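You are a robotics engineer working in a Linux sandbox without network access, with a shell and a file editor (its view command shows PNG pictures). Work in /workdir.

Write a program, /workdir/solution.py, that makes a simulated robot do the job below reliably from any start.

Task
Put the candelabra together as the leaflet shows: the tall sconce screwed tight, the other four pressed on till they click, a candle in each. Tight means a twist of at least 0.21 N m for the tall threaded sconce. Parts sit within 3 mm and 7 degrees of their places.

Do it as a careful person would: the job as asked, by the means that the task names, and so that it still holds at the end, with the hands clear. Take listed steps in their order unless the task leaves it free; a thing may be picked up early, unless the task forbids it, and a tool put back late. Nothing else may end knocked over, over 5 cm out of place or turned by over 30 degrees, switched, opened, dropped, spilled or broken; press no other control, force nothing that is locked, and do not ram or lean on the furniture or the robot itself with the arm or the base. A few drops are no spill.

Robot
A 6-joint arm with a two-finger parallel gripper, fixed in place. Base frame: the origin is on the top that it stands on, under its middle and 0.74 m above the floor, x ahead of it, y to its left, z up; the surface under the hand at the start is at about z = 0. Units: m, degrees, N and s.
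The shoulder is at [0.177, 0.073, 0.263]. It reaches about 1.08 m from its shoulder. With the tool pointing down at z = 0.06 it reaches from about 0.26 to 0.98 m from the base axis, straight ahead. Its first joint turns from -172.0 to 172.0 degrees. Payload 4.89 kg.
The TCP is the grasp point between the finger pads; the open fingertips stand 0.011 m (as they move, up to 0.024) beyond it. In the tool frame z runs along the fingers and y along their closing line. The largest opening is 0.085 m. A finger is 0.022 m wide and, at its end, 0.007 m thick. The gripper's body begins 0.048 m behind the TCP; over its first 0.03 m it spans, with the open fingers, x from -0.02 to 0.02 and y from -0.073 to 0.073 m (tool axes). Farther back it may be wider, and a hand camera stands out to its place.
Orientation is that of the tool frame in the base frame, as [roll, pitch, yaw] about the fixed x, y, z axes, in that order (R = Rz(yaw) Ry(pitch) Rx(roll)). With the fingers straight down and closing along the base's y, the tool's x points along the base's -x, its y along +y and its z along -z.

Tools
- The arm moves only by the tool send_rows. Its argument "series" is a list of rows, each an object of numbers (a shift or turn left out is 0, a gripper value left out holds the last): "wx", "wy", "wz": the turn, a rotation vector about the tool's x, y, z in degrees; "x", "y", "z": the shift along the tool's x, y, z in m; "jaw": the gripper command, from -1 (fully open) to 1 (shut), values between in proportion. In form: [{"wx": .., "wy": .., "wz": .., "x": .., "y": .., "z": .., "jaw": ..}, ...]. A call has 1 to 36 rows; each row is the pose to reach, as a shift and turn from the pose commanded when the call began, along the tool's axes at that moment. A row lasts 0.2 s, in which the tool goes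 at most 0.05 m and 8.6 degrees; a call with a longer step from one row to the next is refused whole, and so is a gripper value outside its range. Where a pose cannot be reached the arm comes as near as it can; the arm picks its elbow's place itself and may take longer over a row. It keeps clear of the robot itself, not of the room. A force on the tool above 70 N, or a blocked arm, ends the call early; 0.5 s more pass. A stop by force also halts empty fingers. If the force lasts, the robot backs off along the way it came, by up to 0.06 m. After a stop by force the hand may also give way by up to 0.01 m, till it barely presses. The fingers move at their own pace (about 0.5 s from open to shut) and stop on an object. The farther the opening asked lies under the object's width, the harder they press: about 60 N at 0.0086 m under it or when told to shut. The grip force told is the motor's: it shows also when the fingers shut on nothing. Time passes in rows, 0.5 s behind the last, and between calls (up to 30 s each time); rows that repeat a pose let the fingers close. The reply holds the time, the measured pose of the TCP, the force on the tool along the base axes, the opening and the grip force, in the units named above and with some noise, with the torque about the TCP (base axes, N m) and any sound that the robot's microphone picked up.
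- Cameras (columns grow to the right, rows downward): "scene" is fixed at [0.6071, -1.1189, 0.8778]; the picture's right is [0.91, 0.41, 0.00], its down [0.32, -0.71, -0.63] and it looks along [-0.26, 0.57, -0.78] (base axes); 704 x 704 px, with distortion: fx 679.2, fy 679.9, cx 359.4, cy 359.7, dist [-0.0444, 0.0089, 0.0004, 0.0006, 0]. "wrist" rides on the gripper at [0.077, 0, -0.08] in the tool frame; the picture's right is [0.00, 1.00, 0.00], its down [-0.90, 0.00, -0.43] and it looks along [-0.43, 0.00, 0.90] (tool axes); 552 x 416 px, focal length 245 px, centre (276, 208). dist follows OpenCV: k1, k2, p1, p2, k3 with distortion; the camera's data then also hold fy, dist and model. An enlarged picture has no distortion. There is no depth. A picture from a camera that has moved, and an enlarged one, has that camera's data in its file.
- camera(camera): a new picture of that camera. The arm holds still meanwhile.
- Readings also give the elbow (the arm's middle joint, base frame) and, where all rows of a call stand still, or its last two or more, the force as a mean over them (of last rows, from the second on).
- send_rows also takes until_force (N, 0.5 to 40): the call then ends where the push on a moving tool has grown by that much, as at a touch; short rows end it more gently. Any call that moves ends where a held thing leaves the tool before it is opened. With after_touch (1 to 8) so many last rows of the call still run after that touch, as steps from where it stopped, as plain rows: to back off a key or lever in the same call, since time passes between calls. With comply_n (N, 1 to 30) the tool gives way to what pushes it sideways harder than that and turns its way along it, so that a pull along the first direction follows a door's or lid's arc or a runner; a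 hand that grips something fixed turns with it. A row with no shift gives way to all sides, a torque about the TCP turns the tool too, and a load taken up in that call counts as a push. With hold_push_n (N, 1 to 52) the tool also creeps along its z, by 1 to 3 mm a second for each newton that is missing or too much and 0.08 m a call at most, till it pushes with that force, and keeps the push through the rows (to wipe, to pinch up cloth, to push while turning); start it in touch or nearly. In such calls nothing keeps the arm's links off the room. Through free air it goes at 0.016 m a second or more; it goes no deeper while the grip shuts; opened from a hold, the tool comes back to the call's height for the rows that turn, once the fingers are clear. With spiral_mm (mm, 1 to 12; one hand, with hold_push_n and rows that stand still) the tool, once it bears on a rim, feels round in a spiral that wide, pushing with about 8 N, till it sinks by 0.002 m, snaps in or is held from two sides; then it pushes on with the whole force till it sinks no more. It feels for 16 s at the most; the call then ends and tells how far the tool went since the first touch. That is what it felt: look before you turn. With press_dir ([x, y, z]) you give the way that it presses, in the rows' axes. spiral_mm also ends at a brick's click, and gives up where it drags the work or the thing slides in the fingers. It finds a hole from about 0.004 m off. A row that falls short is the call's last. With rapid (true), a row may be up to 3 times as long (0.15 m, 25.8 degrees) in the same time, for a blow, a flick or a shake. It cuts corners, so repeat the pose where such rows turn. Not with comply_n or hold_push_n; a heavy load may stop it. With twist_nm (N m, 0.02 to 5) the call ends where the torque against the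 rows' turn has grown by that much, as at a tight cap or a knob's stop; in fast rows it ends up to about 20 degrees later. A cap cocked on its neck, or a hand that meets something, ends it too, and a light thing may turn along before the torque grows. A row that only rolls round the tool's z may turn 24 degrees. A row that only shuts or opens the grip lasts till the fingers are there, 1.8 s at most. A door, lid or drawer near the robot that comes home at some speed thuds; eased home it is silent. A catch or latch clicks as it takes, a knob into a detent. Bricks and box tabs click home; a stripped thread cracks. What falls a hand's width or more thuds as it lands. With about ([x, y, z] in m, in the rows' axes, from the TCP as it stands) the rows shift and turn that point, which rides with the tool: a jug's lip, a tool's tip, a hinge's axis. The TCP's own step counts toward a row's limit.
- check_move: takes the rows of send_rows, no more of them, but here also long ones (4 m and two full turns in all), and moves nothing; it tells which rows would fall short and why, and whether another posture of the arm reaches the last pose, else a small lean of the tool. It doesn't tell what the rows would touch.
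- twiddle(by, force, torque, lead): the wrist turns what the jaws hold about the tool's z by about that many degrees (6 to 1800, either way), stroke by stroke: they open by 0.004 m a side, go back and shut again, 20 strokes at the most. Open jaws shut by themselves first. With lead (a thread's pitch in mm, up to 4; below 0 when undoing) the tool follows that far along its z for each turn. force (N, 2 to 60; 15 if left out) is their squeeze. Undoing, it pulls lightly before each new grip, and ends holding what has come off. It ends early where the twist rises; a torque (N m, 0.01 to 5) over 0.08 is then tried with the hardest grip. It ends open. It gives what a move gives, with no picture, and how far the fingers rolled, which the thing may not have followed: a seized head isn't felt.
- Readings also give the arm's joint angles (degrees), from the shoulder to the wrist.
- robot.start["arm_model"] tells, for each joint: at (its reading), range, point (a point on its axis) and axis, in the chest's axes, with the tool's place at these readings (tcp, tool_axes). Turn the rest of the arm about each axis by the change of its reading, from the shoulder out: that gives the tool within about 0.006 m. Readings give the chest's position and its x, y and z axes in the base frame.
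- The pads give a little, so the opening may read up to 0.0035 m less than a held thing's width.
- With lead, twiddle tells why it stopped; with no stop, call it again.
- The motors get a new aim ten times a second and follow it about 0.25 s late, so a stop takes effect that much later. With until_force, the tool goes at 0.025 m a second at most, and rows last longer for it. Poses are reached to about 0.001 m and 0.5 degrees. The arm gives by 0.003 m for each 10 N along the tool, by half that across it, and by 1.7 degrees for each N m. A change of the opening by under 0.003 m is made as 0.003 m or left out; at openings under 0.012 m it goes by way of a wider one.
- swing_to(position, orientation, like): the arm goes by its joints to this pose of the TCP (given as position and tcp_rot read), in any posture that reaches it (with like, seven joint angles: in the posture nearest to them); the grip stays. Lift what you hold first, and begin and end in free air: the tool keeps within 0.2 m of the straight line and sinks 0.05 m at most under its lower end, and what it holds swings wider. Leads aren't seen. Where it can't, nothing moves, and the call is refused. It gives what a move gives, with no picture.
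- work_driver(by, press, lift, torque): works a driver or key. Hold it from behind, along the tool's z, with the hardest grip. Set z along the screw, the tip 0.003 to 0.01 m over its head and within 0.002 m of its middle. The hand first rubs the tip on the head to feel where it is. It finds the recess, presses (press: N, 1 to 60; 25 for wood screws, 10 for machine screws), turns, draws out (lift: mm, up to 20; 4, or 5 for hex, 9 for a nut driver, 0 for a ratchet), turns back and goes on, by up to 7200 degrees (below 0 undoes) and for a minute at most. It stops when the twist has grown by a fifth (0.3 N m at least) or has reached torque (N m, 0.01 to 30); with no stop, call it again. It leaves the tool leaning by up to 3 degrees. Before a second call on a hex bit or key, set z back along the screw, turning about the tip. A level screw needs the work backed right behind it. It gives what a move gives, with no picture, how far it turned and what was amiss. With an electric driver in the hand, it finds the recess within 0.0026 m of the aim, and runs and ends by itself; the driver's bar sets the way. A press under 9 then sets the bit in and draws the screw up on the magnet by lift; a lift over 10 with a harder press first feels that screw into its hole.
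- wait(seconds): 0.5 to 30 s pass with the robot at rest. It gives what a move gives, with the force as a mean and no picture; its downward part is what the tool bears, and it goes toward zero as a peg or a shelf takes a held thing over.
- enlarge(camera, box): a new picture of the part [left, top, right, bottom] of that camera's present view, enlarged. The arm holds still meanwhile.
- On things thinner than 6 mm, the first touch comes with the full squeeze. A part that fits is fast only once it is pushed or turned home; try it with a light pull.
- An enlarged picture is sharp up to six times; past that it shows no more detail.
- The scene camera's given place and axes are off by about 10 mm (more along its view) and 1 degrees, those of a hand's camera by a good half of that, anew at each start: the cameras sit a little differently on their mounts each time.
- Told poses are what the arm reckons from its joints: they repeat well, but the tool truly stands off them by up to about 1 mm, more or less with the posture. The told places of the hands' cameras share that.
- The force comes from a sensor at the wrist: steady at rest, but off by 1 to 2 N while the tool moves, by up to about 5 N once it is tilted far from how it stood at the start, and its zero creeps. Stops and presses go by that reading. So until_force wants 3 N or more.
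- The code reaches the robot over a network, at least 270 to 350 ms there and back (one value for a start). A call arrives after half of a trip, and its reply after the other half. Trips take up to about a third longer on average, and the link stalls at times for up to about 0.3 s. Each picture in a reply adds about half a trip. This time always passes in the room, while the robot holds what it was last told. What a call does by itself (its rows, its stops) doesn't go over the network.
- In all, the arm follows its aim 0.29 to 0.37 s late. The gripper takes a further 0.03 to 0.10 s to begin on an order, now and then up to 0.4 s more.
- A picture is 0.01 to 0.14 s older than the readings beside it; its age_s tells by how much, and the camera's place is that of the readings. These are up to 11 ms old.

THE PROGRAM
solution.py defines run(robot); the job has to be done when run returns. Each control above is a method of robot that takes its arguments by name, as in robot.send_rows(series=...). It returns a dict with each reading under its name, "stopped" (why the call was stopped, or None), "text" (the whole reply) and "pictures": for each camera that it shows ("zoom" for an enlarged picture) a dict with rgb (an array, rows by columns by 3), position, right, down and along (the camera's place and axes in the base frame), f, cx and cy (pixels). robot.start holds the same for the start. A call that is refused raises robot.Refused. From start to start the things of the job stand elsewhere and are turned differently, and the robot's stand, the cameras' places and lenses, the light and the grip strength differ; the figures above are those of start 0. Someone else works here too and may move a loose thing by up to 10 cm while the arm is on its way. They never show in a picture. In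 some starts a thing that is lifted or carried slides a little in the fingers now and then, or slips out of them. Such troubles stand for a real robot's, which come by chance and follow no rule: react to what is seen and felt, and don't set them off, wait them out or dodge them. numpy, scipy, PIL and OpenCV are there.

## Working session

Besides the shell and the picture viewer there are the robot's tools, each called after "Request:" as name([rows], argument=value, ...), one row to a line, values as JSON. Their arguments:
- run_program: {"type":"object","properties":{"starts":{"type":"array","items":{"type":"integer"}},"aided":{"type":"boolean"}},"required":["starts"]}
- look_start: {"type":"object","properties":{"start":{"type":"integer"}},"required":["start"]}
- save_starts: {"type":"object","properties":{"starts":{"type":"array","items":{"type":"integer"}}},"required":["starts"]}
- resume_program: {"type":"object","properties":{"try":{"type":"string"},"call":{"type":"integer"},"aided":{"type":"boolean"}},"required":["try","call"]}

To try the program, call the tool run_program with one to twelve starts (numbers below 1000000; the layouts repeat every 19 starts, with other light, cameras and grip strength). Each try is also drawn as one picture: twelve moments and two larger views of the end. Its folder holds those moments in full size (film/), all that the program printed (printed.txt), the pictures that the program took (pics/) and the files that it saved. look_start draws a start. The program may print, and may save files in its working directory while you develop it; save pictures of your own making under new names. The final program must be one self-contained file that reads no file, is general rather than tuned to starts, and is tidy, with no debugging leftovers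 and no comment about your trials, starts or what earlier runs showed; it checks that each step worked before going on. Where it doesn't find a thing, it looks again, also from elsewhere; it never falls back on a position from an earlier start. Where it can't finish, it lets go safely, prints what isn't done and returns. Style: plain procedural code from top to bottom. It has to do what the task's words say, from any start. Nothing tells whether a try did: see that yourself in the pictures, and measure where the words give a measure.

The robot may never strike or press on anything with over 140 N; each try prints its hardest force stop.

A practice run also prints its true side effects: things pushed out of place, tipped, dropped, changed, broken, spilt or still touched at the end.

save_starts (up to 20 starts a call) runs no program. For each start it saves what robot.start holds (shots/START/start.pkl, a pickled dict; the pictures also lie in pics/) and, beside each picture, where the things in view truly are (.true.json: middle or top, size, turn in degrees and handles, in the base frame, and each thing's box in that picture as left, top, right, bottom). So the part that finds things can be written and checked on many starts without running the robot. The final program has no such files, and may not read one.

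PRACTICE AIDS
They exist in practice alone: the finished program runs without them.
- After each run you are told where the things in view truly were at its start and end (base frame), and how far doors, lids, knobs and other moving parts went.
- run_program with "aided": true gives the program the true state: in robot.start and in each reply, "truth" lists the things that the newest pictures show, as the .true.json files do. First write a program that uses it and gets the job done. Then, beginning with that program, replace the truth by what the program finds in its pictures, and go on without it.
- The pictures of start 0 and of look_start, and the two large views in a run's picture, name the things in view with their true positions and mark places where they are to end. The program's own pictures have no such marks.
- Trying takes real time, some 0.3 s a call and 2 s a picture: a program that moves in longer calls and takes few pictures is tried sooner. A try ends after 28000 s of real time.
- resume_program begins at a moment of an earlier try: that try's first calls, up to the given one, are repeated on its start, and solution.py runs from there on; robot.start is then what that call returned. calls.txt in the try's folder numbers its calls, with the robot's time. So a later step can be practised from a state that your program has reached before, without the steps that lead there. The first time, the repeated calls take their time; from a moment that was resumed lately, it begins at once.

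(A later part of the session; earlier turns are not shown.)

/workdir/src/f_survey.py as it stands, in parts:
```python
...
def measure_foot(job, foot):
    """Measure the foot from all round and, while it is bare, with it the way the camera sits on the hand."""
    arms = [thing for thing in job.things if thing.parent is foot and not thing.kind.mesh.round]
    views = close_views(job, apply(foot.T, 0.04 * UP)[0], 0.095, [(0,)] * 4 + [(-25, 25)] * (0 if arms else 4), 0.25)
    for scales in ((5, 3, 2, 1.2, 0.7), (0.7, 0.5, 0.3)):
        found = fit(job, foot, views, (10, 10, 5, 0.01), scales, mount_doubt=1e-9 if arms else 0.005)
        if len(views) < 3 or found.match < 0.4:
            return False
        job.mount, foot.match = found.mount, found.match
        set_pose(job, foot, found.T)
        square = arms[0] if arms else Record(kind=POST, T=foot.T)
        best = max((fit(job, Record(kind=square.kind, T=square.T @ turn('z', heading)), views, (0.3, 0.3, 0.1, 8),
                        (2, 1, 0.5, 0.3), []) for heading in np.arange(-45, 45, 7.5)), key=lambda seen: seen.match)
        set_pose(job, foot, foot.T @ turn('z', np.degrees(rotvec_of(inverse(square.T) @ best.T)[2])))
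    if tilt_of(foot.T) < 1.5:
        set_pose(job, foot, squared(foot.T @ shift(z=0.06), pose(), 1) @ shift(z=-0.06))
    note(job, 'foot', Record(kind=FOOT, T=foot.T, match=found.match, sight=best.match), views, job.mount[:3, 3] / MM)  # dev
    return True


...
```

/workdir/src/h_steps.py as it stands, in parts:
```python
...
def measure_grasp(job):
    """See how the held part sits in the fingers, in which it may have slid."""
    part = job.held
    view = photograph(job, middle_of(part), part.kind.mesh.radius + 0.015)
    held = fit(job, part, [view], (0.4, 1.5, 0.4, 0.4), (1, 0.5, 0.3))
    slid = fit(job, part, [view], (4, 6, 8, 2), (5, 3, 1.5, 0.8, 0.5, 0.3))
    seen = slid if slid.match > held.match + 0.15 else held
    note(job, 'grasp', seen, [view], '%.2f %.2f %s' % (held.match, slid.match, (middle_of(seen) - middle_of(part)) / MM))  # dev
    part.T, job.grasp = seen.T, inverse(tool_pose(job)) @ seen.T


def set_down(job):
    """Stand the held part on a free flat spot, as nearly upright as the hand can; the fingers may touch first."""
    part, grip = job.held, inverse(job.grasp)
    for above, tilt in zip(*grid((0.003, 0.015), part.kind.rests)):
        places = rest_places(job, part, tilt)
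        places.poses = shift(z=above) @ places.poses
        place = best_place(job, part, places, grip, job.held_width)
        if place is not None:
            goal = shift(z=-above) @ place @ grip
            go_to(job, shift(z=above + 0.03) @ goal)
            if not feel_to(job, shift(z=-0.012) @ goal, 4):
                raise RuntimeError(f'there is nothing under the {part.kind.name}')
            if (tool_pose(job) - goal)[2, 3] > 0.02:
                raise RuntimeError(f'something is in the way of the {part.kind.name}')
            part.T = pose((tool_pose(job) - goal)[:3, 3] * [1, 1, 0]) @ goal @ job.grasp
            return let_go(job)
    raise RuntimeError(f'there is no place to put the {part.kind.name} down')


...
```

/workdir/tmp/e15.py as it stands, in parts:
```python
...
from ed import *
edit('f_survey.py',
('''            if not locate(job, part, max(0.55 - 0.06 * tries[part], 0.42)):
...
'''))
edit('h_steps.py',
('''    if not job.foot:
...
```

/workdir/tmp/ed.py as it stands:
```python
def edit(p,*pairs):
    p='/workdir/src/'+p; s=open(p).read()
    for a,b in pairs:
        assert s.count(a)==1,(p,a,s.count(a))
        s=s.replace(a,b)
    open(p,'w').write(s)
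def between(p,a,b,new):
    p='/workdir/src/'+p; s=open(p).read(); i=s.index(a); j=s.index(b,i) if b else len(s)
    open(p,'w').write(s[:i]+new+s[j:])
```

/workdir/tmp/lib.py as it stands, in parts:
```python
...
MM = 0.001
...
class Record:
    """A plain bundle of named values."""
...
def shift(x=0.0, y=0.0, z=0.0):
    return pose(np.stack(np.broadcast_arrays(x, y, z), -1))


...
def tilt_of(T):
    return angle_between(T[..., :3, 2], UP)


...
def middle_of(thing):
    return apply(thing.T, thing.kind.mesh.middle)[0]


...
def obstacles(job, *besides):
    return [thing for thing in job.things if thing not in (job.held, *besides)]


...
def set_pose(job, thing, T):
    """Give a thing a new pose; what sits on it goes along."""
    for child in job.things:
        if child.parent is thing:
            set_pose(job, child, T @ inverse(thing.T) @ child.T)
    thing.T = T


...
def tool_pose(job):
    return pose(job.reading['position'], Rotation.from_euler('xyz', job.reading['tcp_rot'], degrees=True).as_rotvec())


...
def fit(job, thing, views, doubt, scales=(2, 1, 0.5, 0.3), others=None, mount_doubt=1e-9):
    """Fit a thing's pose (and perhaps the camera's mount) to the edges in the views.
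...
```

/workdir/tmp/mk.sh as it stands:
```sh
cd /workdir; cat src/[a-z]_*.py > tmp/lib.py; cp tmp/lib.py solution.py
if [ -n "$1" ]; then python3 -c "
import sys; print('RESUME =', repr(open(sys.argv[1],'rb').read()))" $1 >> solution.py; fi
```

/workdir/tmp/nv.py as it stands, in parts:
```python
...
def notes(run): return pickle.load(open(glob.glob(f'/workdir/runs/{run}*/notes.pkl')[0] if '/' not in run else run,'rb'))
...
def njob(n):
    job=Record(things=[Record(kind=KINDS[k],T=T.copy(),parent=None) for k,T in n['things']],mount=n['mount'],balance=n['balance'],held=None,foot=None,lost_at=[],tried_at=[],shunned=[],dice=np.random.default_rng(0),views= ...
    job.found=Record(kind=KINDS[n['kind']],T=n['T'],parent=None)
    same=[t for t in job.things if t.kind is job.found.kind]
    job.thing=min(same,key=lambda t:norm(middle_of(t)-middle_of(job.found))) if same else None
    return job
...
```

```bash
cd /workdir && cp -r src bak/src_ctx2 && cat > tmp/e_1.py <<'EOF'
from ed import *
edit('h_steps.py',
("""    slid = fit(job, part, [view], (4, 6, 8, 2), (5, 3, 1.5, 0.8, 0.5, 0.3))
""","""    slid = max((fit(job, Record(kind=part.kind, T=shift(z=-drop) @ part.T), [view], (4, 6, 8, 2),
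                    (5, 3, 1.5, 0.8, 0.5, 0.3), obstacles(job)) for drop in (0, 0.015, 0.03)), key=lambda seen: seen.match)
"""),
("""            if (tool_pose(job) - goal)[2, 3] > 0.02:
                raise RuntimeError(f'something is in the way of the {part.kind.name}')
""",""))
edit('f_survey.py',
("""    if tilt_of(foot.T) < 1.5:
        set_pose(job, foot, squared""","""    for arm in arms:
        set_pose(job, arm, fit(job, arm, views, (0.3, 0.1, 0.1, 4), (4, 2, 1, 0.5, 0.3)).T)
    if tilt_of(foot.T) < 1.5:
        set_pose(job, foot, squared"""))
EOF
cd tmp && python3 e_1.py && sh mk.sh && cd /workdir/tmp && cat > q3.py <<'EOF'
from nv import *
def test(run,ids=None):
    N=notes(run)
    for k,n in enumerate(N):
        if n['tag']!='grasp' or ids and k not in ids: continue
        job=njob(n); part=job.held=job.things[n['held']]; view=job.views[0]
        held = fit(job, part, [view], (0.4, 1.5, 0.4, 0.4), (1, 0.5, 0.3))
        s=[fit(job, Record(kind=part.kind, T=shift(z=-drop) @ part.T), [view], (4, 6, 8, 2),(5, 3, 1.5, 0.8, 0.5, 0.3), obstacles(job)) for drop in (0, 0.015, 0.03)]
        print(run,k,part.kind.name,'%.2f'%held.match,['%.2f/%.2f %.0f'%(x.match,x.sight,(middle_of(x)-middle_of(part))[2]/MM) for x in s],'SLID' if max(x.match for x in s)>held.match+0.15 else '')
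test('042_start68',(90,100,101,102,103)); test('042_start58',(81,152)); test('041_start44'); test('041_start31'); test('041_start55')
EOF
python3 q3.py
```

```text
042_start68 90 candle 0.58 ['0.54/0.63 -2', '0.51/0.74 -19', '0.91/0.84 -32'] SLID
042_start68 100 candle 0.52 ['0.60/0.65 -4', '0.50/0.72 -17', '0.87/0.83 -34'] SLID
042_start68 101 candle 0.60 ['0.54/0.62 -5', '0.51/0.71 -18', '0.92/0.83 -34'] SLID
042_start68 102 candle 0.56 ['0.58/0.58 -0', '0.60/0.73 -22', '0.89/0.83 -33'] SLID
042_start68 103 candle 0.55 ['0.54/0.61 -5', '0.53/0.69 -18', '0.92/0.82 -35'] SLID
042_start58 81 candle 0.53 ['0.52/0.57 -0', '0.53/0.67 -18', '0.89/0.81 -35'] SLID
042_start58 152 candle 0.26 ['0.43/0.90 -4', '0.28/0.94 -13', '0.20/0.96 -31'] SLID
041_start44 13 long arm 0.71 ['0.71/0.61 0', '0.66/0.63 -1', '0.59/0.64 -1'] 
041_start44 22 bead 0.65 ['0.67/0.95 0', '0.56/0.93 -7', '0.14/0.95 -28'] 
041_start44 30 short arm 0.62 ['0.70/0.90 1', '0.69/0.90 1', '0.37/0.95 -10'] 
041_start44 41 tall sconce 0.75 ['0.78/0.98 1', '0.35/0.98 -9', '0.25/0.97 -30'] 
041_start44 50 drip sconce 0.74 ['0.75/0.87 1', '0.38/0.85 -9', '0.24/0.94 -25'] 
041_start44 58 drip sconce 0.84 ['0.84/0.80 1', '0.41/0.82 -9', '0.20/0.96 -32'] 
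041_start44 69 drip sconce 0.83 ['0.84/0.87 1', '0.65/0.88 -2', '0.21/0.94 -29'] 
041_start44 80 drip sconce 0.83 ['0.83/0.84 1', '0.59/0.84 -5', '0.17/0.94 -31'] 
041_start44 88 candle 0.81 ['0.70/0.89 -1', '0.59/0.88 -7', '0.48/0.97 -28'] 
041_start44 96 candle 0.87 ['0.88/0.89 -0', '0.57/0.92 -11', '0.44/0.95 -29'] 
041_start44 104 candle 0.76 ['0.82/0.89 -1', '0.62/0.90 -9', '0.44/0.96 -29'] 
041_start44 112 candle 0.83 ['0.85/0.89 -1', '0.62/0.91 -12', '0.51/0.96 -29'] 
041_start44 120 candle 0.81 ['0.70/0.88 -2', '0.66/0.86 -7', '0.43/0.94 -26'] 
041_start31 10 long arm 0.76 ['0.76/0.62 -0', '0.70/0.62 -1', '0.69/0.63 -2'] 
041_start31 18 bead 0.68 ['0.68/0.85 -0', '0.67/0.86 -0', '0.12/0.95 -24'] 
041_start31 29 short arm 0.71 ['0.74/0.88 1', '0.74/0.88 1', '0.47/0.96 -4'] 
041_start31 40 tall sconce 0.75 ['0.76/0.99 1', '0.31/0.98 -7', '0.24/0.95 -27'] 
041_start31 49 drip sconce 0.85 ['0.85/0.84 0', '0.85/0.85 0', '0.21/0.94 -27'] 
041_start31 57 drip sconce 0.77 ['0.78/0.87 1', '0.78/0.86 1', '0.24/0.94 -27'] 
041_start31 65 drip sconce 0.83 ['0.84/0.89 0', '0.84/0.86 0', '0.21/0.95 -26'] 
041_start31 84 drip sconce 0.83 ['0.82/0.83 1', '0.82/0.82 1', '0.20/0.95 -29'] 
041_start31 92 candle 0.81 ['0.85/0.87 0', '0.60/0.90 -8', '0.46/0.96 -28'] 
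041_start31 100 candle 0.81 ['0.88/0.88 -0', '0.63/0.93 -13', '0.52/0.94 -28'] 
041_start31 108 candle 0.81 ['0.81/0.84 -0', '0.61/0.89 -7', '0.40/0.97 -30'] 
041_start31 116 candle 0.88 ['0.93/0.87 -2', '0.91/0.91 -3', '0.50/0.97 -28'] 
041_start31 124 candle 0.76 ['0.80/0.89 -3', '0.60/0.91 -10', '0.46/0.94 -25'] 
041_start55 10 long arm 0.74 ['0.74/0.58 -1', '0.70/0.60 -2', '0.67/0.60 -2'] 
041_start55 19 bead 0.69 ['0.68/0.91 -0', '0.68/0.90 -0', '0.19/0.93 -21'] 
041_start55 27 short arm 0.65 ['0.76/0.81 1', '0.63/0.84 -1', '0.42/0.95 -6'] 
041_start55 41 tall sconce 0.75 ['0.77/0.91 2', '0.32/0.94 -8', '0.26/0.99 -33'] 
041_start55 50 drip sconce 0.84 ['0.84/0.83 0', '0.84/0.84 0', '0.24/0.95 -28'] 
041_start55 58 drip sconce 0.80 ['0.80/0.87 1', '0.80/0.87 1', '0.25/0.94 -25'] 
041_start55 69 drip sconce 0.78 ['0.78/0.88 1', '0.78/0.87 0', '0.25/0.94 -24'] 
041_start55 77 drip sconce 0.83 ['0.83/0.81 1', '0.83/0.81 1', '0.16/0.92 -27'] 
041_start55 85 candle 0.76 ['0.78/0.97 0', '0.61/0.91 -8', '0.42/0.97 -27'] 
041_start55 93 candle 0.79 ['0.83/0.99 -1', '0.65/0.90 -6', '0.51/0.99 -27'] 
041_start55 101 candle 0.74 ['0.78/0.98 -0', '0.60/0.96 -9', '0.46/0.96 -27'] 
041_start55 109 candle 0.80 ['0.88/0.88 -1', '0.62/0.97 -10', '0.50/0.98 -29'] 
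041_start55 117 candle 0.78 ['0.80/0.87 0', '0.57/0.88 -8', '0.50/0.95 -24'] 
```

```bash
cd /workdir && sed -i 's/for drop in (0, 0.015, 0.03)), key/for drop in np.arange(5) * 0.01), key/' src/h_steps.py && sh tmp/mk.sh && tail -5 solution.py && python3 -c "import ast;ast.parse(open('solution.py').read())"
```

```text
_resume = resume
def resume(job, seats):
    _resume(job, seats)
    if DROPS or LIFT_DROPS: job.dice = np.random.default_rng(int(job.robot.start['pictures']['wrist']['rgb'].sum()))
```

Request:
run_program(starts=[70,71,72,73,74,75,76,77,78,79,80,82])

```text
start 70: the program ran to its end; ended at 1503 s after 545 calls; force stops 0; side effects: none; picture: runs/043_start70/film.png
truly, at the start (base frame, m): iron candelabra foot middle [0.365, -0.402, 0.069], turned 151.0 degrees; long cross arm middle [0.162, -0.71, 0.018], turned 80.0 degrees; short red candle middle [0.33, -0.235, 0.068], turned 90.0 degrees; short red candle middle [0.33, -0.175, 0.068], turned 90.0 degrees; short cross arm middle [0.17, -0.215, 0.018], turned 90.0 degrees; short red candle middle [0.33, -0.115, 0.068], turned 90.0 degrees; short red candle middle [0.265, -0.205, 0.068], turned 90.0 degrees; oak spacer bead middle [0.25, -0.65, 0.025], turned 90.0 degrees; short red candle middle [0.265, -0.145, 0.068], turned 90.0 degrees; drip sconce middle [0.252, -0.777, 0.026], turned -39.0 degrees; drip sconce middle [0.35, -0.79, 0.026], turned 41.0 degrees; drip sconce middle [0.396, -0.686, 0.017], turned 48.0 degrees; drip sconce middle [0.338, -0.568, 0.026], turned -70.0 degrees; tall threaded sconce middle [0.213, -0.165, 0.024], turned -55.0 degrees; candelabra leaflet middle [-0.005, -0.434, 0.133], turned 87.0 degrees
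truly, at the end (base frame, m): iron candelabra foot middle [0.458, -0.399, 0.06], turned -180.0 degrees; long cross arm middle [0.459, -0.399, 0.064], turned 180.0 degrees; short red candle middle [0.348, -0.399, 0.133], turned 90.0 degrees; short red candle middle [0.569, -0.399, 0.133], turned 93.0 degrees; short cross arm middle [0.459, -0.399, 0.106], turned 90.0 degrees; short red candle middle [0.458, -0.399, 0.184], turned 87.0 degrees; short red candle middle [0.459, -0.475, 0.175], turned 106.0 degrees; oak spacer bead middle [0.459, -0.399, 0.082], turned 120.0 degrees; short red candle middle [0.459, -0.324, 0.175], turned 99.0 degrees; drip sconce middle [0.349, -0.399, 0.083], turned -30.0 degrees; drip sconce middle [0.569, -0.399, 0.083], turned 66.0 degrees; drip sconce middle [0.459, -0.323, 0.125], turned 69.0 degrees; drip sconce middle [0.459, -0.475, 0.125], turned -48.0 degrees; tall threaded sconce middle [0.458, -0.399, 0.129], turned 118.0 degrees; blue felt board middle [0.245, -0.45, 0.018], turned 90.0 degrees
The candelabra is put together.
time 1503 calls 545 cpu 144 None

start 71: the program ran to its end; ended at 1440 s after 535 calls; force stops 0; side effects: none; picture: runs/043_start71/film.png
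truly, at the start (base frame, m): iron candelabra foot middle [0.342, -0.573, 0.069], turned 153.0 degrees; long cross arm middle [0.196, -0.81, 0.018], turned 86.0 degrees; short red candle middle [0.38, -0.335, 0.068], turned 90.0 degrees; short red candle middle [0.38, -0.275, 0.068], turned 90.0 degrees; short cross arm middle [0.22, -0.315, 0.018], turned 90.0 degrees; short red candle middle [0.38, -0.215, 0.068], turned 90.0 degrees; short red candle middle [0.315, -0.305, 0.068], turned 90.0 degrees; oak spacer bead middle [0.3, -0.75, 0.025], turned 90.0 degrees; short red candle middle [0.315, -0.245, 0.068], turned 90.0 degrees; drip sconce middle [0.308, -0.867, 0.026], turned 118.0 degrees; drip sconce middle [0.489, -0.864, 0.017], turned -173.0 degrees; drip sconce middle [0.506, -0.776, 0.017], turned -106.0 degrees; drip sconce middle [0.361, -0.737, 0.026], turned -178.0 degrees; tall threaded sconce middle [0.39, -0.421, 0.024], turned -31.0 degrees; blue felt board middle [0.295, -0.55, 0.018], turned 90.0 degrees
truly, at the end (base frame, m): iron candelabra foot middle [0.321, -0.561, 0.069], turned -165.0 degrees; long cross arm middle [0.321, -0.561, 0.073], turned 15.0 degrees; short red candle middle [0.428, -0.533, 0.142], turned 91.0 degrees; short red candle middle [0.301, -0.488, 0.184], turned 71.0 degrees; short cross arm middle [0.321, -0.561, 0.115], turned 105.0 degrees; short red candle middle [0.321, -0.561, 0.193], turned 67.0 degrees; short red candle middle [0.215, -0.589, 0.142], turned 75.0 degrees; oak spacer bead middle [0.32, -0.561, 0.091], turned 92.0 degrees; short red candle middle [0.34, -0.634, 0.184], turned 74.0 degrees; drip sconce middle [0.215, -0.589, 0.092], turned 106.0 degrees; drip sconce middle [0.427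, -0.533, 0.092], turned -57.0 degrees; drip sconce middle [0.301, -0.487, 0.134], turned -120.0 degrees; drip sconce middle [0.34, -0.634, 0.134], turned -180.0 degrees; tall threaded sconce middle [0.321, -0.561, 0.138], turned -21.0 degrees; blue felt board middle [0.295, -0.55, 0.018], turned 90.0 degrees; candelabra leaflet middle [0.017, -0.489, 0.133], turned 88.0 degrees
Trying again: the drip sconce slipped out of the fingers.
The candelabra is put together.
time 1439 calls 535 cpu 92 None

start 72: the program ran to its end; ended at 1299 s after 498 calls; force stops 0; side effects: none; picture: runs/043_start72/film.png
truly, at the start (base frame, m): iron candelabra foot middle [0.621, 0.175, 0.069], turned -140.0 degrees; long cross arm middle [0.35, 0.076, 0.018], turned -137.0 degrees; short red candle middle [0.81, 0.272, 0.068], turned 45.0 degrees; short red candle middle [0.852, 0.315, 0.068], turned 45.0 degrees; short cross arm middle [0.711, 0.4, 0.018], turned 45.0 degrees; short red candle middle [0.894, 0.357, 0.068], turned 45.0 degrees; short red candle middle [0.785, 0.339, 0.068], turned 45.0 degrees; oak spacer bead middle [0.621, -0.056, 0.016], turned 118.0 degrees; short red candle middle [0.827, 0.382, 0.068], turned 45.0 degrees; drip sconce middle [0.449, -0.144, 0.026], turned -125.0 degrees; drip sconce middle [0.358, -0.066, 0.026], turned -138.0 degrees; drip sconce middle [0.506, -0.084, 0.026], turned -87.0 degrees; drip sconce middle [0.528, 0.079, 0.026], turned -33.0 degrees; tall threaded sconce middle [0.78, 0.395, 0.024], turned 23.0 degrees; blue felt board middle [0.598, 0.18, 0.018], turned 45.0 degrees; candelabra leaflet middle [0.425, 0.399, 0.133], turned 47.0 degrees
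truly, at the end (base frame, m): iron candelabra foot middle [0.796, 0.06, 0.06], turned -135.0 degrees; long cross arm middle [0.796, 0.06, 0.064], turned 134.0 degrees; short red candle middle [0.72, 0.138, 0.133], turned 28.0 degrees; short red candle middle [0.874, -0.018, 0.133], turned 29.0 degrees; short cross arm middle [0.796, 0.06, 0.106], turned 45.0 degrees; short red candle middle [0.742, 0.006, 0.175], turned 15.0 degrees; short red candle middle [0.85, 0.114, 0.175], turned 31.0 degrees; oak spacer bead middle [0.796, 0.061, 0.082], turned 129.0 degrees; short red candle middle [0.796, 0.06, 0.184], turned 20.0 degrees; drip sconce middle [0.873, -0.018, 0.083], turned -92.0 degrees; drip sconce middle [0.719, 0.139, 0.083], turned -92.0 degrees; drip sconce middle [0.85, 0.113, 0.125], turned -65.0 degrees; drip sconce middle [0.742, 0.007, 0.125], turned -44.0 degrees; tall threaded sconce middle [0.796, 0.06, 0.129], turned -11.0 degrees; blue felt board middle [0.598, 0.18, 0.018], turned 45.0 degrees
The candelabra is put together.
time 1299 calls 498 cpu 86 None

start 73: the program ran to its end; ended at 1464 s after 571 calls; force stops 0; side effects: none; picture: runs/043_start73/film.png
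truly, at the start (base frame, m): iron candelabra foot middle [0.43, -0.538, 0.068], turned -106.0 degrees; long cross arm middle [0.212, -0.774, 0.018], turned 90.0 degrees; short red candle middle [0.38, -0.34, 0.068], turned 90.0 degrees; short red candle middle [0.38, -0.28, 0.068], turned 90.0 degrees; short cross arm middle [0.22, -0.319, 0.018], turned 90.0 degrees; short red candle middle [0.381, -0.22, 0.068], turned 90.0 degrees; short red candle middle [0.315, -0.309, 0.068], turned 90.0 degrees; oak spacer bead middle [0.304, -0.687, 0.025], turned 68.0 degrees; short red candle middle [0.315, -0.249, 0.068], turned 90.0 degrees; drip sconce middle [0.298, -0.823, 0.026], turned -134.0 degrees; drip sconce middle [0.377, -0.88, 0.026], turned 90.0 degrees; drip sconce middle [0.432, -0.789, 0.019], turned 38.0 degrees; drip sconce middle [0.378, -0.72, 0.026], turned 90.0 degrees; tall threaded sconce middle [0.452, -0.343, 0.015], turned 7.0 degrees; blue felt board middle [0.294, -0.554, 0.018], turned 90.0 degrees; candelabra leaflet middle [0.017, -0.554, 0.133], turned 91.0 degrees
truly, at the end (base frame, m): iron candelabra foot middle [0.5, -0.56, 0.06], turned -90.0 degrees; long cross arm middle [0.5, -0.56, 0.064], turned -179.0 degrees; short red candle middle [0.39, -0.561, 0.133], turned 75.0 degrees; short red candle middle [0.609, -0.559, 0.133], turned 82.0 degrees; short cross arm middle [0.5, -0.56, 0.106], turned 90.0 degrees; short red candle middle [0.5, -0.635, 0.175], turned 73.0 degrees; short red candle middle [0.499, -0.484, 0.175], turned 105.0 degrees; oak spacer bead middle [0.5, -0.56, 0.082], turned 82.0 degrees; short red candle middle [0.5, -0.56, 0.184], turned 100.0 degrees; drip sconce middle [0.61, -0.559, 0.083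], turned -106.0 degrees; drip sconce middle [0.39, -0.561, 0.083], turned 82.0 degrees; drip sconce middle [0.499, -0.484, 0.125], turned -2.0 degrees; drip sconce middle [0.5, -0.636, 0.125], turned 102.0 degrees; tall threaded sconce middle [0.5, -0.56, 0.129], turned -95.0 degrees
Trying again: the drip sconce slipped out of the fingers.
Trying again: the drip sconce slipped out of the fingers.
The candelabra is put together.
time 1464 calls 571 cpu 89 None

start 74: the program ran to its end; ended at 1397 s after 550 calls; force stops 0; side effects: none; picture: runs/043_start74/film.png
truly, at the start (base frame, m): iron candelabra foot middle [0.328, -0.506, 0.069], turned 103.0 degrees; long cross arm middle [0.165, -0.77, 0.018], turned 90.0 degrees; short red candle middle [0.33, -0.335, 0.068], turned 90.0 degrees; short red candle middle [0.33, -0.275, 0.068], turned 90.0 degrees; short cross arm middle [0.17, -0.315, 0.018], turned 90.0 degrees; short red candle middle [0.33, -0.215, 0.068], turned 90.0 degrees; short red candle middle [0.265, -0.305, 0.068], turned 90.0 degrees; oak spacer bead middle [0.356, -0.693, 0.025], turned 41.0 degrees; short red candle middle [0.265, -0.245, 0.068], turned 90.0 degrees; drip sconce middle [0.252, -0.881, 0.026], turned 164.0 degrees; drip sconce middle [0.358, -0.88, 0.026], turned -103.0 degrees; drip sconce middle [0.278, -0.793, 0.026], turned -68.0 degrees; drip sconce middle [0.273, -0.687, 0.026], turned -156.0 degrees; tall threaded sconce middle [0.216, -0.236, 0.024], turned -27.0 degrees; blue felt board middle [0.245, -0.55, 0.018], turned 90.0 degrees; candelabra leaflet middle [-0.021, -0.56, 0.133], turned 93.0 degrees
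truly, at the end (base frame, m): iron candelabra foot middle [0.539, -0.458, 0.06], turned 90.0 degrees; long cross arm middle [0.539, -0.458, 0.064], turned -180.0 degrees; short red candle middle [0.429, -0.458, 0.133], turned 91.0 degrees; short red candle middle [0.649, -0.458, 0.133], turned 105.0 degrees; short cross arm middle [0.539, -0.458, 0.106], turned 90.0 degrees; short red candle middle [0.539, -0.534, 0.175], turned 90.0 degrees; short red candle middle [0.54, -0.382, 0.175], turned 119.0 degrees; oak spacer bead middle [0.539, -0.457, 0.082], turned 51.0 degrees; short red candle middle [0.539, -0.458, 0.184], turned 111.0 degrees; drip sconce middle [0.649, -0.458, 0.083], turned -151.0 degrees; drip sconce middle [0.539, -0.382, 0.125], turned -75.0 degrees; drip sconce middle [0.429, -0.458, 0.083], turned -53.0 degrees; drip sconce middle [0.539, -0.534, 0.125], turned -121.0 degrees; tall threaded sconce middle [0.539, -0.458, 0.129], turned 50.0 degrees
Trying again: the foot is not where it was.
Trying again: the drip sconce slipped out of the fingers.
The candelabra is put together.
time 1397 calls 550 cpu 96 None

start 75: the program ran to its end; ended at 1250 s after 466 calls; force stops 0; side effects: none; picture: runs/043_start75/film.png
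truly, at the start (base frame, m): iron candelabra foot middle [0.41, -0.62, 0.069], turned 91.0 degrees; long cross arm middle [0.171, -0.833, 0.018], turned -89.0 degrees; short red candle middle [0.38, -0.335, 0.068], turned 90.0 degrees; short red candle middle [0.38, -0.275, 0.068], turned 90.0 degrees; short cross arm middle [0.22, -0.315, 0.018], turned 90.0 degrees; short red candle middle [0.38, -0.215, 0.068], turned 90.0 degrees; short red candle middle [0.315, -0.305, 0.068], turned 90.0 degrees; oak spacer bead middle [0.3, -0.75, 0.025], turned 90.0 degrees; short red candle middle [0.315, -0.245, 0.068], turned 90.0 degrees; drip sconce middle [0.302, -0.855, 0.026], turned 144.0 degrees; drip sconce middle [0.38, -0.875, 0.026], turned 90.0 degrees; drip sconce middle [0.38, -0.795, 0.026], turned 90.0 degrees; drip sconce middle [0.522, -0.752, 0.017], turned 56.0 degrees; tall threaded sconce middle [0.417, -0.411, 0.024], turned 169.0 degrees
truly, at the end (base frame, m): iron candelabra foot middle [0.499, -0.559, 0.06], turned 75.0 degrees; long cross arm middle [0.5, -0.56, 0.064], turned 165.0 degrees; short red candle middle [0.394, -0.531, 0.133], turned 76.0 degrees; short red candle middle [0.606, -0.588, 0.133], turned 89.0 degrees; short cross arm middle [0.499, -0.559, 0.106], turned 75.0 degrees; short red candle middle [0.48, -0.633, 0.175], turned 76.0 degrees; short red candle middle [0.519, -0.486, 0.175], turned 106.0 degrees; oak spacer bead middle [0.5, -0.559, 0.082], turned 103.0 degrees; short red candle middle [0.499, -0.56, 0.184], turned 92.0 degrees; drip sconce middle [0.393, -0.531, 0.083], turned 154.0 degrees; drip sconce middle [0.606, -0.588, 0.083], turned 98.0 degrees; drip sconce middle [0.519, -0.486, 0.125],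 turned 108.0 degrees; drip sconce middle [0.48, -0.633, 0.125], turned 64.0 degrees; tall threaded sconce middle [0.499, -0.559, 0.129], turned 90.0 degrees; blue felt board middle [0.295, -0.55, 0.018], turned 90.0 degrees
The candelabra is put together.
time 1250 calls 466 cpu 79 None

start 76: the program ran to its end; ended at 1174 s after 458 calls; force stops 0; side effects: none; picture: runs/043_start76/film.png
truly, at the start (base frame, m): iron candelabra foot middle [0.365, -0.601, 0.069], turned 89.0 degrees; long cross arm middle [0.186, -0.827, 0.018], turned 105.0 degrees; short red candle middle [0.38, -0.335, 0.068], turned 90.0 degrees; short red candle middle [0.38, -0.275, 0.068], turned 90.0 degrees; short cross arm middle [0.22, -0.315, 0.018], turned 90.0 degrees; short red candle middle [0.38, -0.215, 0.068], turned 90.0 degrees; short red candle middle [0.315, -0.305, 0.068], turned 90.0 degrees; oak spacer bead middle [0.3, -0.75, 0.025], turned 90.0 degrees; short red candle middle [0.315, -0.245, 0.068], turned 90.0 degrees; drip sconce middle [0.305, -0.835, 0.026], turned 90.0 degrees; drip sconce middle [0.412, -0.857, 0.026], turned 12.0 degrees; drip sconce middle [0.38, -0.795, 0.026], turned 90.0 degrees; drip sconce middle [0.53, -0.757, 0.017], turned 161.0 degrees; tall threaded sconce middle [0.482, -0.486, 0.015], turned 151.0 degrees; blue felt board middle [0.295, -0.55, 0.018], turned 90.0 degrees; candelabra leaflet middle [0.02, -0.634, 0.133], turned 91.0 degrees
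truly, at the end (base frame, m): iron candelabra foot middle [0.319, -0.56, 0.069], turned 60.0 degrees; long cross arm middle [0.319, -0.56, 0.073], turned 150.0 degrees; short red candle middle [0.224, -0.505, 0.142], turned 59.0 degrees; short red candle middle [0.358, -0.495, 0.184], turned 75.0 degrees; short cross arm middle [0.32, -0.561, 0.115], turned 60.0 degrees; short red candle middle [0.319, -0.56, 0.193], turned 68.0 degrees; short red candle middle [0.414, -0.616, 0.142], turned 91.0 degrees; oak spacer bead middle [0.32, -0.56, 0.091], turned 89.0 degrees; short red candle middle [0.281, -0.626, 0.184], turned 75.0 degrees; drip sconce middle [0.358, -0.495, 0.134], turned 102.0 degrees; drip sconce middle [0.224, -0.505, 0.092], turned 45.0 degrees; drip sconce middle [0.281, -0.626, 0.134], turned 84.0 degrees; drip sconce middle [0.414, -0.616, 0.092], turned 152.0 degrees; tall threaded sconce middle [0.319, -0.56, 0.138], turned 6.0 degrees; blue felt board middle [0.295, -0.55, 0.018], turned 90.0 degrees; candelabra leaflet middle [0.02, -0.634, 0.133], turned 91.0 degrees
The candelabra is put together.
time 1174 calls 458 cpu 66 None

start 77: the program ran to its end; ended at 1236 s after 469 calls; force stops 0; side effects: none; picture: runs/043_start77/film.png
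truly, at the start (base frame, m): iron candelabra foot middle [0.433, -0.553, 0.068], turned 102.0 degrees; long cross arm middle [0.196, -0.853, 0.018], turned -108.0 degrees; short red candle middle [0.38, -0.335, 0.068], turned 90.0 degrees; short red candle middle [0.38, -0.275, 0.068], turned 90.0 degrees; short cross arm middle [0.2, -0.303, 0.018], turned -4.0 degrees; short red candle middle [0.38, -0.215, 0.068], turned 90.0 degrees; short red candle middle [0.315, -0.305, 0.068], turned 90.0 degrees; oak spacer bead middle [0.3, -0.75, 0.025], turned 90.0 degrees; short red candle middle [0.315, -0.245, 0.068], turned 90.0 degrees; drip sconce middle [0.309, -0.893, 0.026], turned 24.0 degrees; drip sconce middle [0.531, -0.773, 0.017], turned -59.0 degrees; drip sconce middle [0.443, -0.781, 0.017], turned 7.0 degrees; drip sconce middle [0.373, -0.743, 0.026], turned 124.0 degrees; tall threaded sconce middle [0.283, -0.657, 0.024], turned 109.0 degrees; blue felt board middle [0.295, -0.55, 0.018], turned 90.0 degrees
truly, at the end (base frame, m): iron candelabra foot middle [0.499, -0.5, 0.06], turned 75.0 degrees; long cross arm middle [0.499, -0.5, 0.064], turned -105.0 degrees; short red candle middle [0.528, -0.394, 0.133], turned 106.0 degrees; short red candle middle [0.47, -0.606, 0.133], turned 90.0 degrees; short cross arm middle [0.499, -0.5, 0.106], turned -15.0 degrees; short red candle middle [0.426, -0.481, 0.175], turned 74.0 degrees; short red candle middle [0.572, -0.52, 0.175], turned 106.0 degrees; oak spacer bead middle [0.499, -0.5, 0.082], turned 108.0 degrees; short red candle middle [0.5, -0.5, 0.184], turned 90.0 degrees; drip sconce middle [0.528, -0.394, 0.083], turned 39.0 degrees; drip sconce middle [0.572, -0.52, 0.125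], turned -57.0 degrees; drip sconce middle [0.47, -0.606, 0.083], turned 11.0 degrees; drip sconce middle [0.425, -0.481, 0.125], turned 138.0 degrees; tall threaded sconce middle [0.499, -0.5, 0.129], turned -124.0 degrees; blue felt board middle [0.295, -0.55, 0.018], turned 90.0 degrees
Trying again: the fingers did not close on the tall sconce as they should.
The candelabra is put together.
time 1236 calls 469 cpu 78 None

start 78: the program ran to its end; ended at 1132 s after 443 calls; force stops 0; side effects: none; picture: runs/043_start78/film.png
truly, at the start (base frame, m): iron candelabra foot middle [0.615, 0.163, 0.069], turned 45.0 degrees; long cross arm middle [0.36, 0.089, 0.018], turned -131.0 degrees; short red candle middle [0.81, 0.273, 0.068], turned 45.0 degrees; short red candle middle [0.852, 0.315, 0.068], turned 45.0 degrees; short cross arm middle [0.71, 0.4, 0.018], turned 45.0 degrees; short red candle middle [0.894, 0.357, 0.068], turned 45.0 degrees; short red candle middle [0.785, 0.34, 0.068], turned 45.0 degrees; oak spacer bead middle [0.515, 0.081, 0.025], turned -66.0 degrees; short red candle middle [0.827, 0.382, 0.068], turned 45.0 degrees; drip sconce middle [0.437, 0.006, 0.026], turned 41.0 degrees; drip sconce middle [0.45, -0.132, 0.026], turned 150.0 degrees; drip sconce middle [0.533, -0.085, 0.017], turned 130.0 degrees; drip sconce middle [0.541, 0.004, 0.026], turned 45.0 degrees; tall threaded sconce middle [0.813, 0.094, 0.015], turned 135.0 degrees; candelabra leaflet middle [0.428, 0.381, 0.133], turned 46.0 degrees
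truly, at the end (base frame, m): iron candelabra foot middle [0.64, 0.179, 0.069], turned 90.0 degrees; long cross arm middle [0.641, 0.179, 0.073], turned 180.0 degrees; short red candle middle [0.531, 0.18, 0.142], turned 44.0 degrees; short red candle middle [0.641, 0.255, 0.184], turned 45.0 degrees; short cross arm middle [0.64, 0.179, 0.115], turned 90.0 degrees; short red candle middle [0.641, 0.179, 0.193], turned 36.0 degrees; short red candle middle [0.751, 0.179, 0.142], turned 30.0 degrees; oak spacer bead middle [0.64, 0.178, 0.091], turned -55.0 degrees; short red candle middle [0.64, 0.102, 0.184], turned 29.0 degrees; drip sconce middle [0.641, 0.255, 0.134], turned 75.0 degrees; drip sconce middle [0.531, 0.18, 0.092], turned -165.0 degrees; drip sconce middle [0.751, 0.179, 0.092], turned 163.0 degrees; drip sconce middle [0.64, 0.103, 0.134], turned 59.0 degrees; tall threaded sconce middle [0.64, 0.179, 0.138], turned 141.0 degrees; blue felt board middle [0.598, 0.181, 0.018], turned 45.0 degrees; candelabra leaflet middle [0.428, 0.381, 0.133], turned 46.0 degrees
The candelabra is put together.
time 1132 calls 443 cpu 72 None

start 79: the program ran to its end; ended at 1204 s after 453 calls; force stops 0; side effects: none; picture: runs/043_start79/film.png
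truly, at the start (base frame, m): iron candelabra foot middle [0.422, -0.492, 0.065], turned -15.0 degrees; long cross arm middle [0.151, -0.809, 0.018], turned 91.0 degrees; short red candle middle [0.325, -0.349, 0.068], turned 90.0 degrees; short red candle middle [0.325, -0.289, 0.068], turned 90.0 degrees; short cross arm middle [0.165, -0.329, 0.018], turned 90.0 degrees; short red candle middle [0.325, -0.229, 0.068], turned 90.0 degrees; short red candle middle [0.26, -0.319, 0.068], turned 90.0 degrees; oak spacer bead middle [0.269, -0.579, 0.025], turned -109.0 degrees; short red candle middle [0.26, -0.259, 0.068], turned 90.0 degrees; drip sconce middle [0.252, -0.849, 0.026], turned 90.0 degrees; drip sconce middle [0.327, -0.889, 0.026], turned 90.0 degrees; drip sconce middle [0.461, -0.776, 0.017], turned 149.0 degrees; drip sconce middle [0.336, -0.687, 0.026], turned 14.0 degrees; tall threaded sconce middle [0.424, -0.372, 0.015], turned 168.0 degrees
truly, at the end (base frame, m): iron candelabra foot middle [0.459, -0.539, 0.06], turned -30.0 degrees; long cross arm middle [0.459, -0.54, 0.064], turned 150.0 degrees; short red candle middle [0.364, -0.485, 0.133], turned 89.0 degrees; short red candle middle [0.554, -0.596, 0.133], turned 90.0 degrees; short cross arm middle [0.459, -0.54, 0.106], turned 60.0 degrees; short red candle middle [0.42, -0.606, 0.175], turned 90.0 degrees; short red candle middle [0.498, -0.475, 0.175], turned 105.0 degrees; oak spacer bead middle [0.459, -0.539, 0.082], turned -100.0 degrees; short red candle middle [0.459, -0.539, 0.184], turned 75.0 degrees; drip sconce middle [0.364, -0.484, 0.083], turned 92.0 degrees; drip sconce middle [0.554, -0.595, 0.083], turned 91.0 degrees; drip sconce middle [0.497,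 -0.474, 0.125], turned 162.0 degrees; drip sconce middle [0.421, -0.605, 0.125], turned 26.0 degrees; tall threaded sconce middle [0.459, -0.539, 0.129], turned 89.0 degrees
The candelabra is put together.
time 1204 calls 453 cpu 67 None

start 80: the program ran to its end; ended at 1170 s after 452 calls; force stops 0; side effects: none; picture: runs/043_start80/film.png
truly, at the start (base frame, m): iron candelabra foot middle [0.306, -0.462, 0.069], turned -99.0 degrees; long cross arm middle [0.215, -0.72, 0.018], turned 90.0 degrees; short red candle middle [0.38, -0.285, 0.068], turned 90.0 degrees; short red candle middle [0.38, -0.225, 0.068], turned 90.0 degrees; short cross arm middle [0.22, -0.265, 0.018], turned 90.0 degrees; short red candle middle [0.38, -0.165, 0.068], turned 90.0 degrees; short red candle middle [0.315, -0.255, 0.068], turned 90.0 degrees; oak spacer bead middle [0.502, -0.715, 0.016], turned 154.0 degrees; short red candle middle [0.315, -0.195, 0.068], turned 90.0 degrees; drip sconce middle [0.301, -0.816, 0.026], turned 99.0 degrees; drip sconce middle [0.401, -0.826, 0.026], turned -140.0 degrees; drip sconce middle [0.38, -0.745, 0.026], turned 90.0 degrees; drip sconce middle [0.363, -0.595, 0.026], turned -59.0 degrees; tall threaded sconce middle [0.474, -0.379, 0.015], turned 8.0 degrees; candelabra leaflet middle [0.017, -0.494, 0.133], turned 88.0 degrees; blue felt board middle [0.295, -0.5, 0.018], turned 90.0 degrees
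truly, at the end (base frame, m): iron candelabra foot middle [0.306, -0.462, 0.069], turned -99.0 degrees; long cross arm middle [0.306, -0.462, 0.073], turned 171.0 degrees; short red candle middle [0.197, -0.445, 0.142], turned 66.0 degrees; short red candle middle [0.318, -0.387, 0.184], turned 66.0 degrees; short cross arm middle [0.306, -0.462, 0.115], turned 81.0 degrees; short red candle middle [0.306, -0.462, 0.193], turned 64.0 degrees; short red candle middle [0.415, -0.48, 0.142], turned 95.0 degrees; oak spacer bead middle [0.306, -0.462, 0.091], turned 137.0 degrees; short red candle middle [0.293, -0.538, 0.184], turned 65.0 degrees; drip sconce middle [0.414, -0.48, 0.092], turned 112.0 degrees; drip sconce middle [0.197, -0.444, 0.092], turned -158.0 degrees; drip sconce middle [0.318, -0.387, 0.134], turned 97.0 degrees; drip sconce middle [0.293, -0.537, 0.134], turned -66.0 degrees; tall threaded sconce middle [0.306, -0.462, 0.138], turned 70.0 degrees; blue felt board middle [0.295, -0.5, 0.018], turned 90.0 degrees; candelabra leaflet middle [0.017, -0.494, 0.133], turned 88.0 degrees
Trying again: the fingers met something on the way to the short arm.
The candelabra is put together.
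time 1170 calls 452 cpu 72 None

start 82: the program ran to its end; ended at 1369 s after 544 calls; force stops 0; side effects: none; picture: runs/043_start82/film.png
truly, at the start (base frame, m): iron candelabra foot middle [0.376, -0.522, 0.069], turned -71.0 degrees; long cross arm middle [0.215, -0.77, 0.018], turned 90.0 degrees; short red candle middle [0.38, -0.335, 0.068], turned 90.0 degrees; short red candle middle [0.38, -0.275, 0.068], turned 90.0 degrees; short cross arm middle [0.22, -0.315, 0.018], turned 90.0 degrees; short red candle middle [0.38, -0.215, 0.068], turned 90.0 degrees; short red candle middle [0.315, -0.305, 0.068], turned 90.0 degrees; oak spacer bead middle [0.3, -0.75, 0.025], turned 90.0 degrees; short red candle middle [0.315, -0.245, 0.068], turned 90.0 degrees; drip sconce middle [0.32, -0.88, 0.026], turned -129.0 degrees; drip sconce middle [0.488, -0.883, 0.017], turned 38.0 degrees; drip sconce middle [0.38, -0.795, 0.026], turned 90.0 degrees; drip sconce middle [0.431, -0.667, 0.017], turned 151.0 degrees; tall threaded sconce middle [0.231, -0.182, 0.024], turned 83.0 degrees; candelabra leaflet middle [0.037, -0.507, 0.133], turned 95.0 degrees; blue felt board middle [0.295, -0.55, 0.018], turned 90.0 degrees
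truly, at the end (base frame, m): iron candelabra foot middle [0.5, -0.48, 0.06], turned -90.0 degrees; long cross arm middle [0.5, -0.48, 0.064], turned 0.0 degrees; short red candle middle [0.39, -0.481, 0.133], turned 91.0 degrees; short red candle middle [0.61, -0.48, 0.133], turned 105.0 degrees; short cross arm middle [0.5, -0.48, 0.106], turned 90.0 degrees; short red candle middle [0.5, -0.556, 0.175], turned 89.0 degrees; short red candle middle [0.5, -0.404, 0.175], turned 105.0 degrees; oak spacer bead middle [0.499, -0.48, 0.082], turned 113.0 degrees; short red candle middle [0.5, -0.48, 0.184], turned 100.0 degrees; drip sconce middle [0.39, -0.481, 0.083], turned -163.0 degrees; drip sconce middle [0.61, -0.48, 0.083], turned 164.0 degrees; drip sconce middle [0.5, -0.404, 0.125], turned 107.0 degrees; drip sconce middle [0.5, -0.556, 0.125], turned 157.0 degrees; tall threaded sconce middle [0.5, -0.48, 0.129], turned 9.0 degrees; blue felt board middle [0.295, -0.55, 0.018], turned 90.0 degrees
Trying again: the fingers did not close on the tall sconce as they should.
The candelabra is put together.
time 1368 calls 544 cpu 84 None
```

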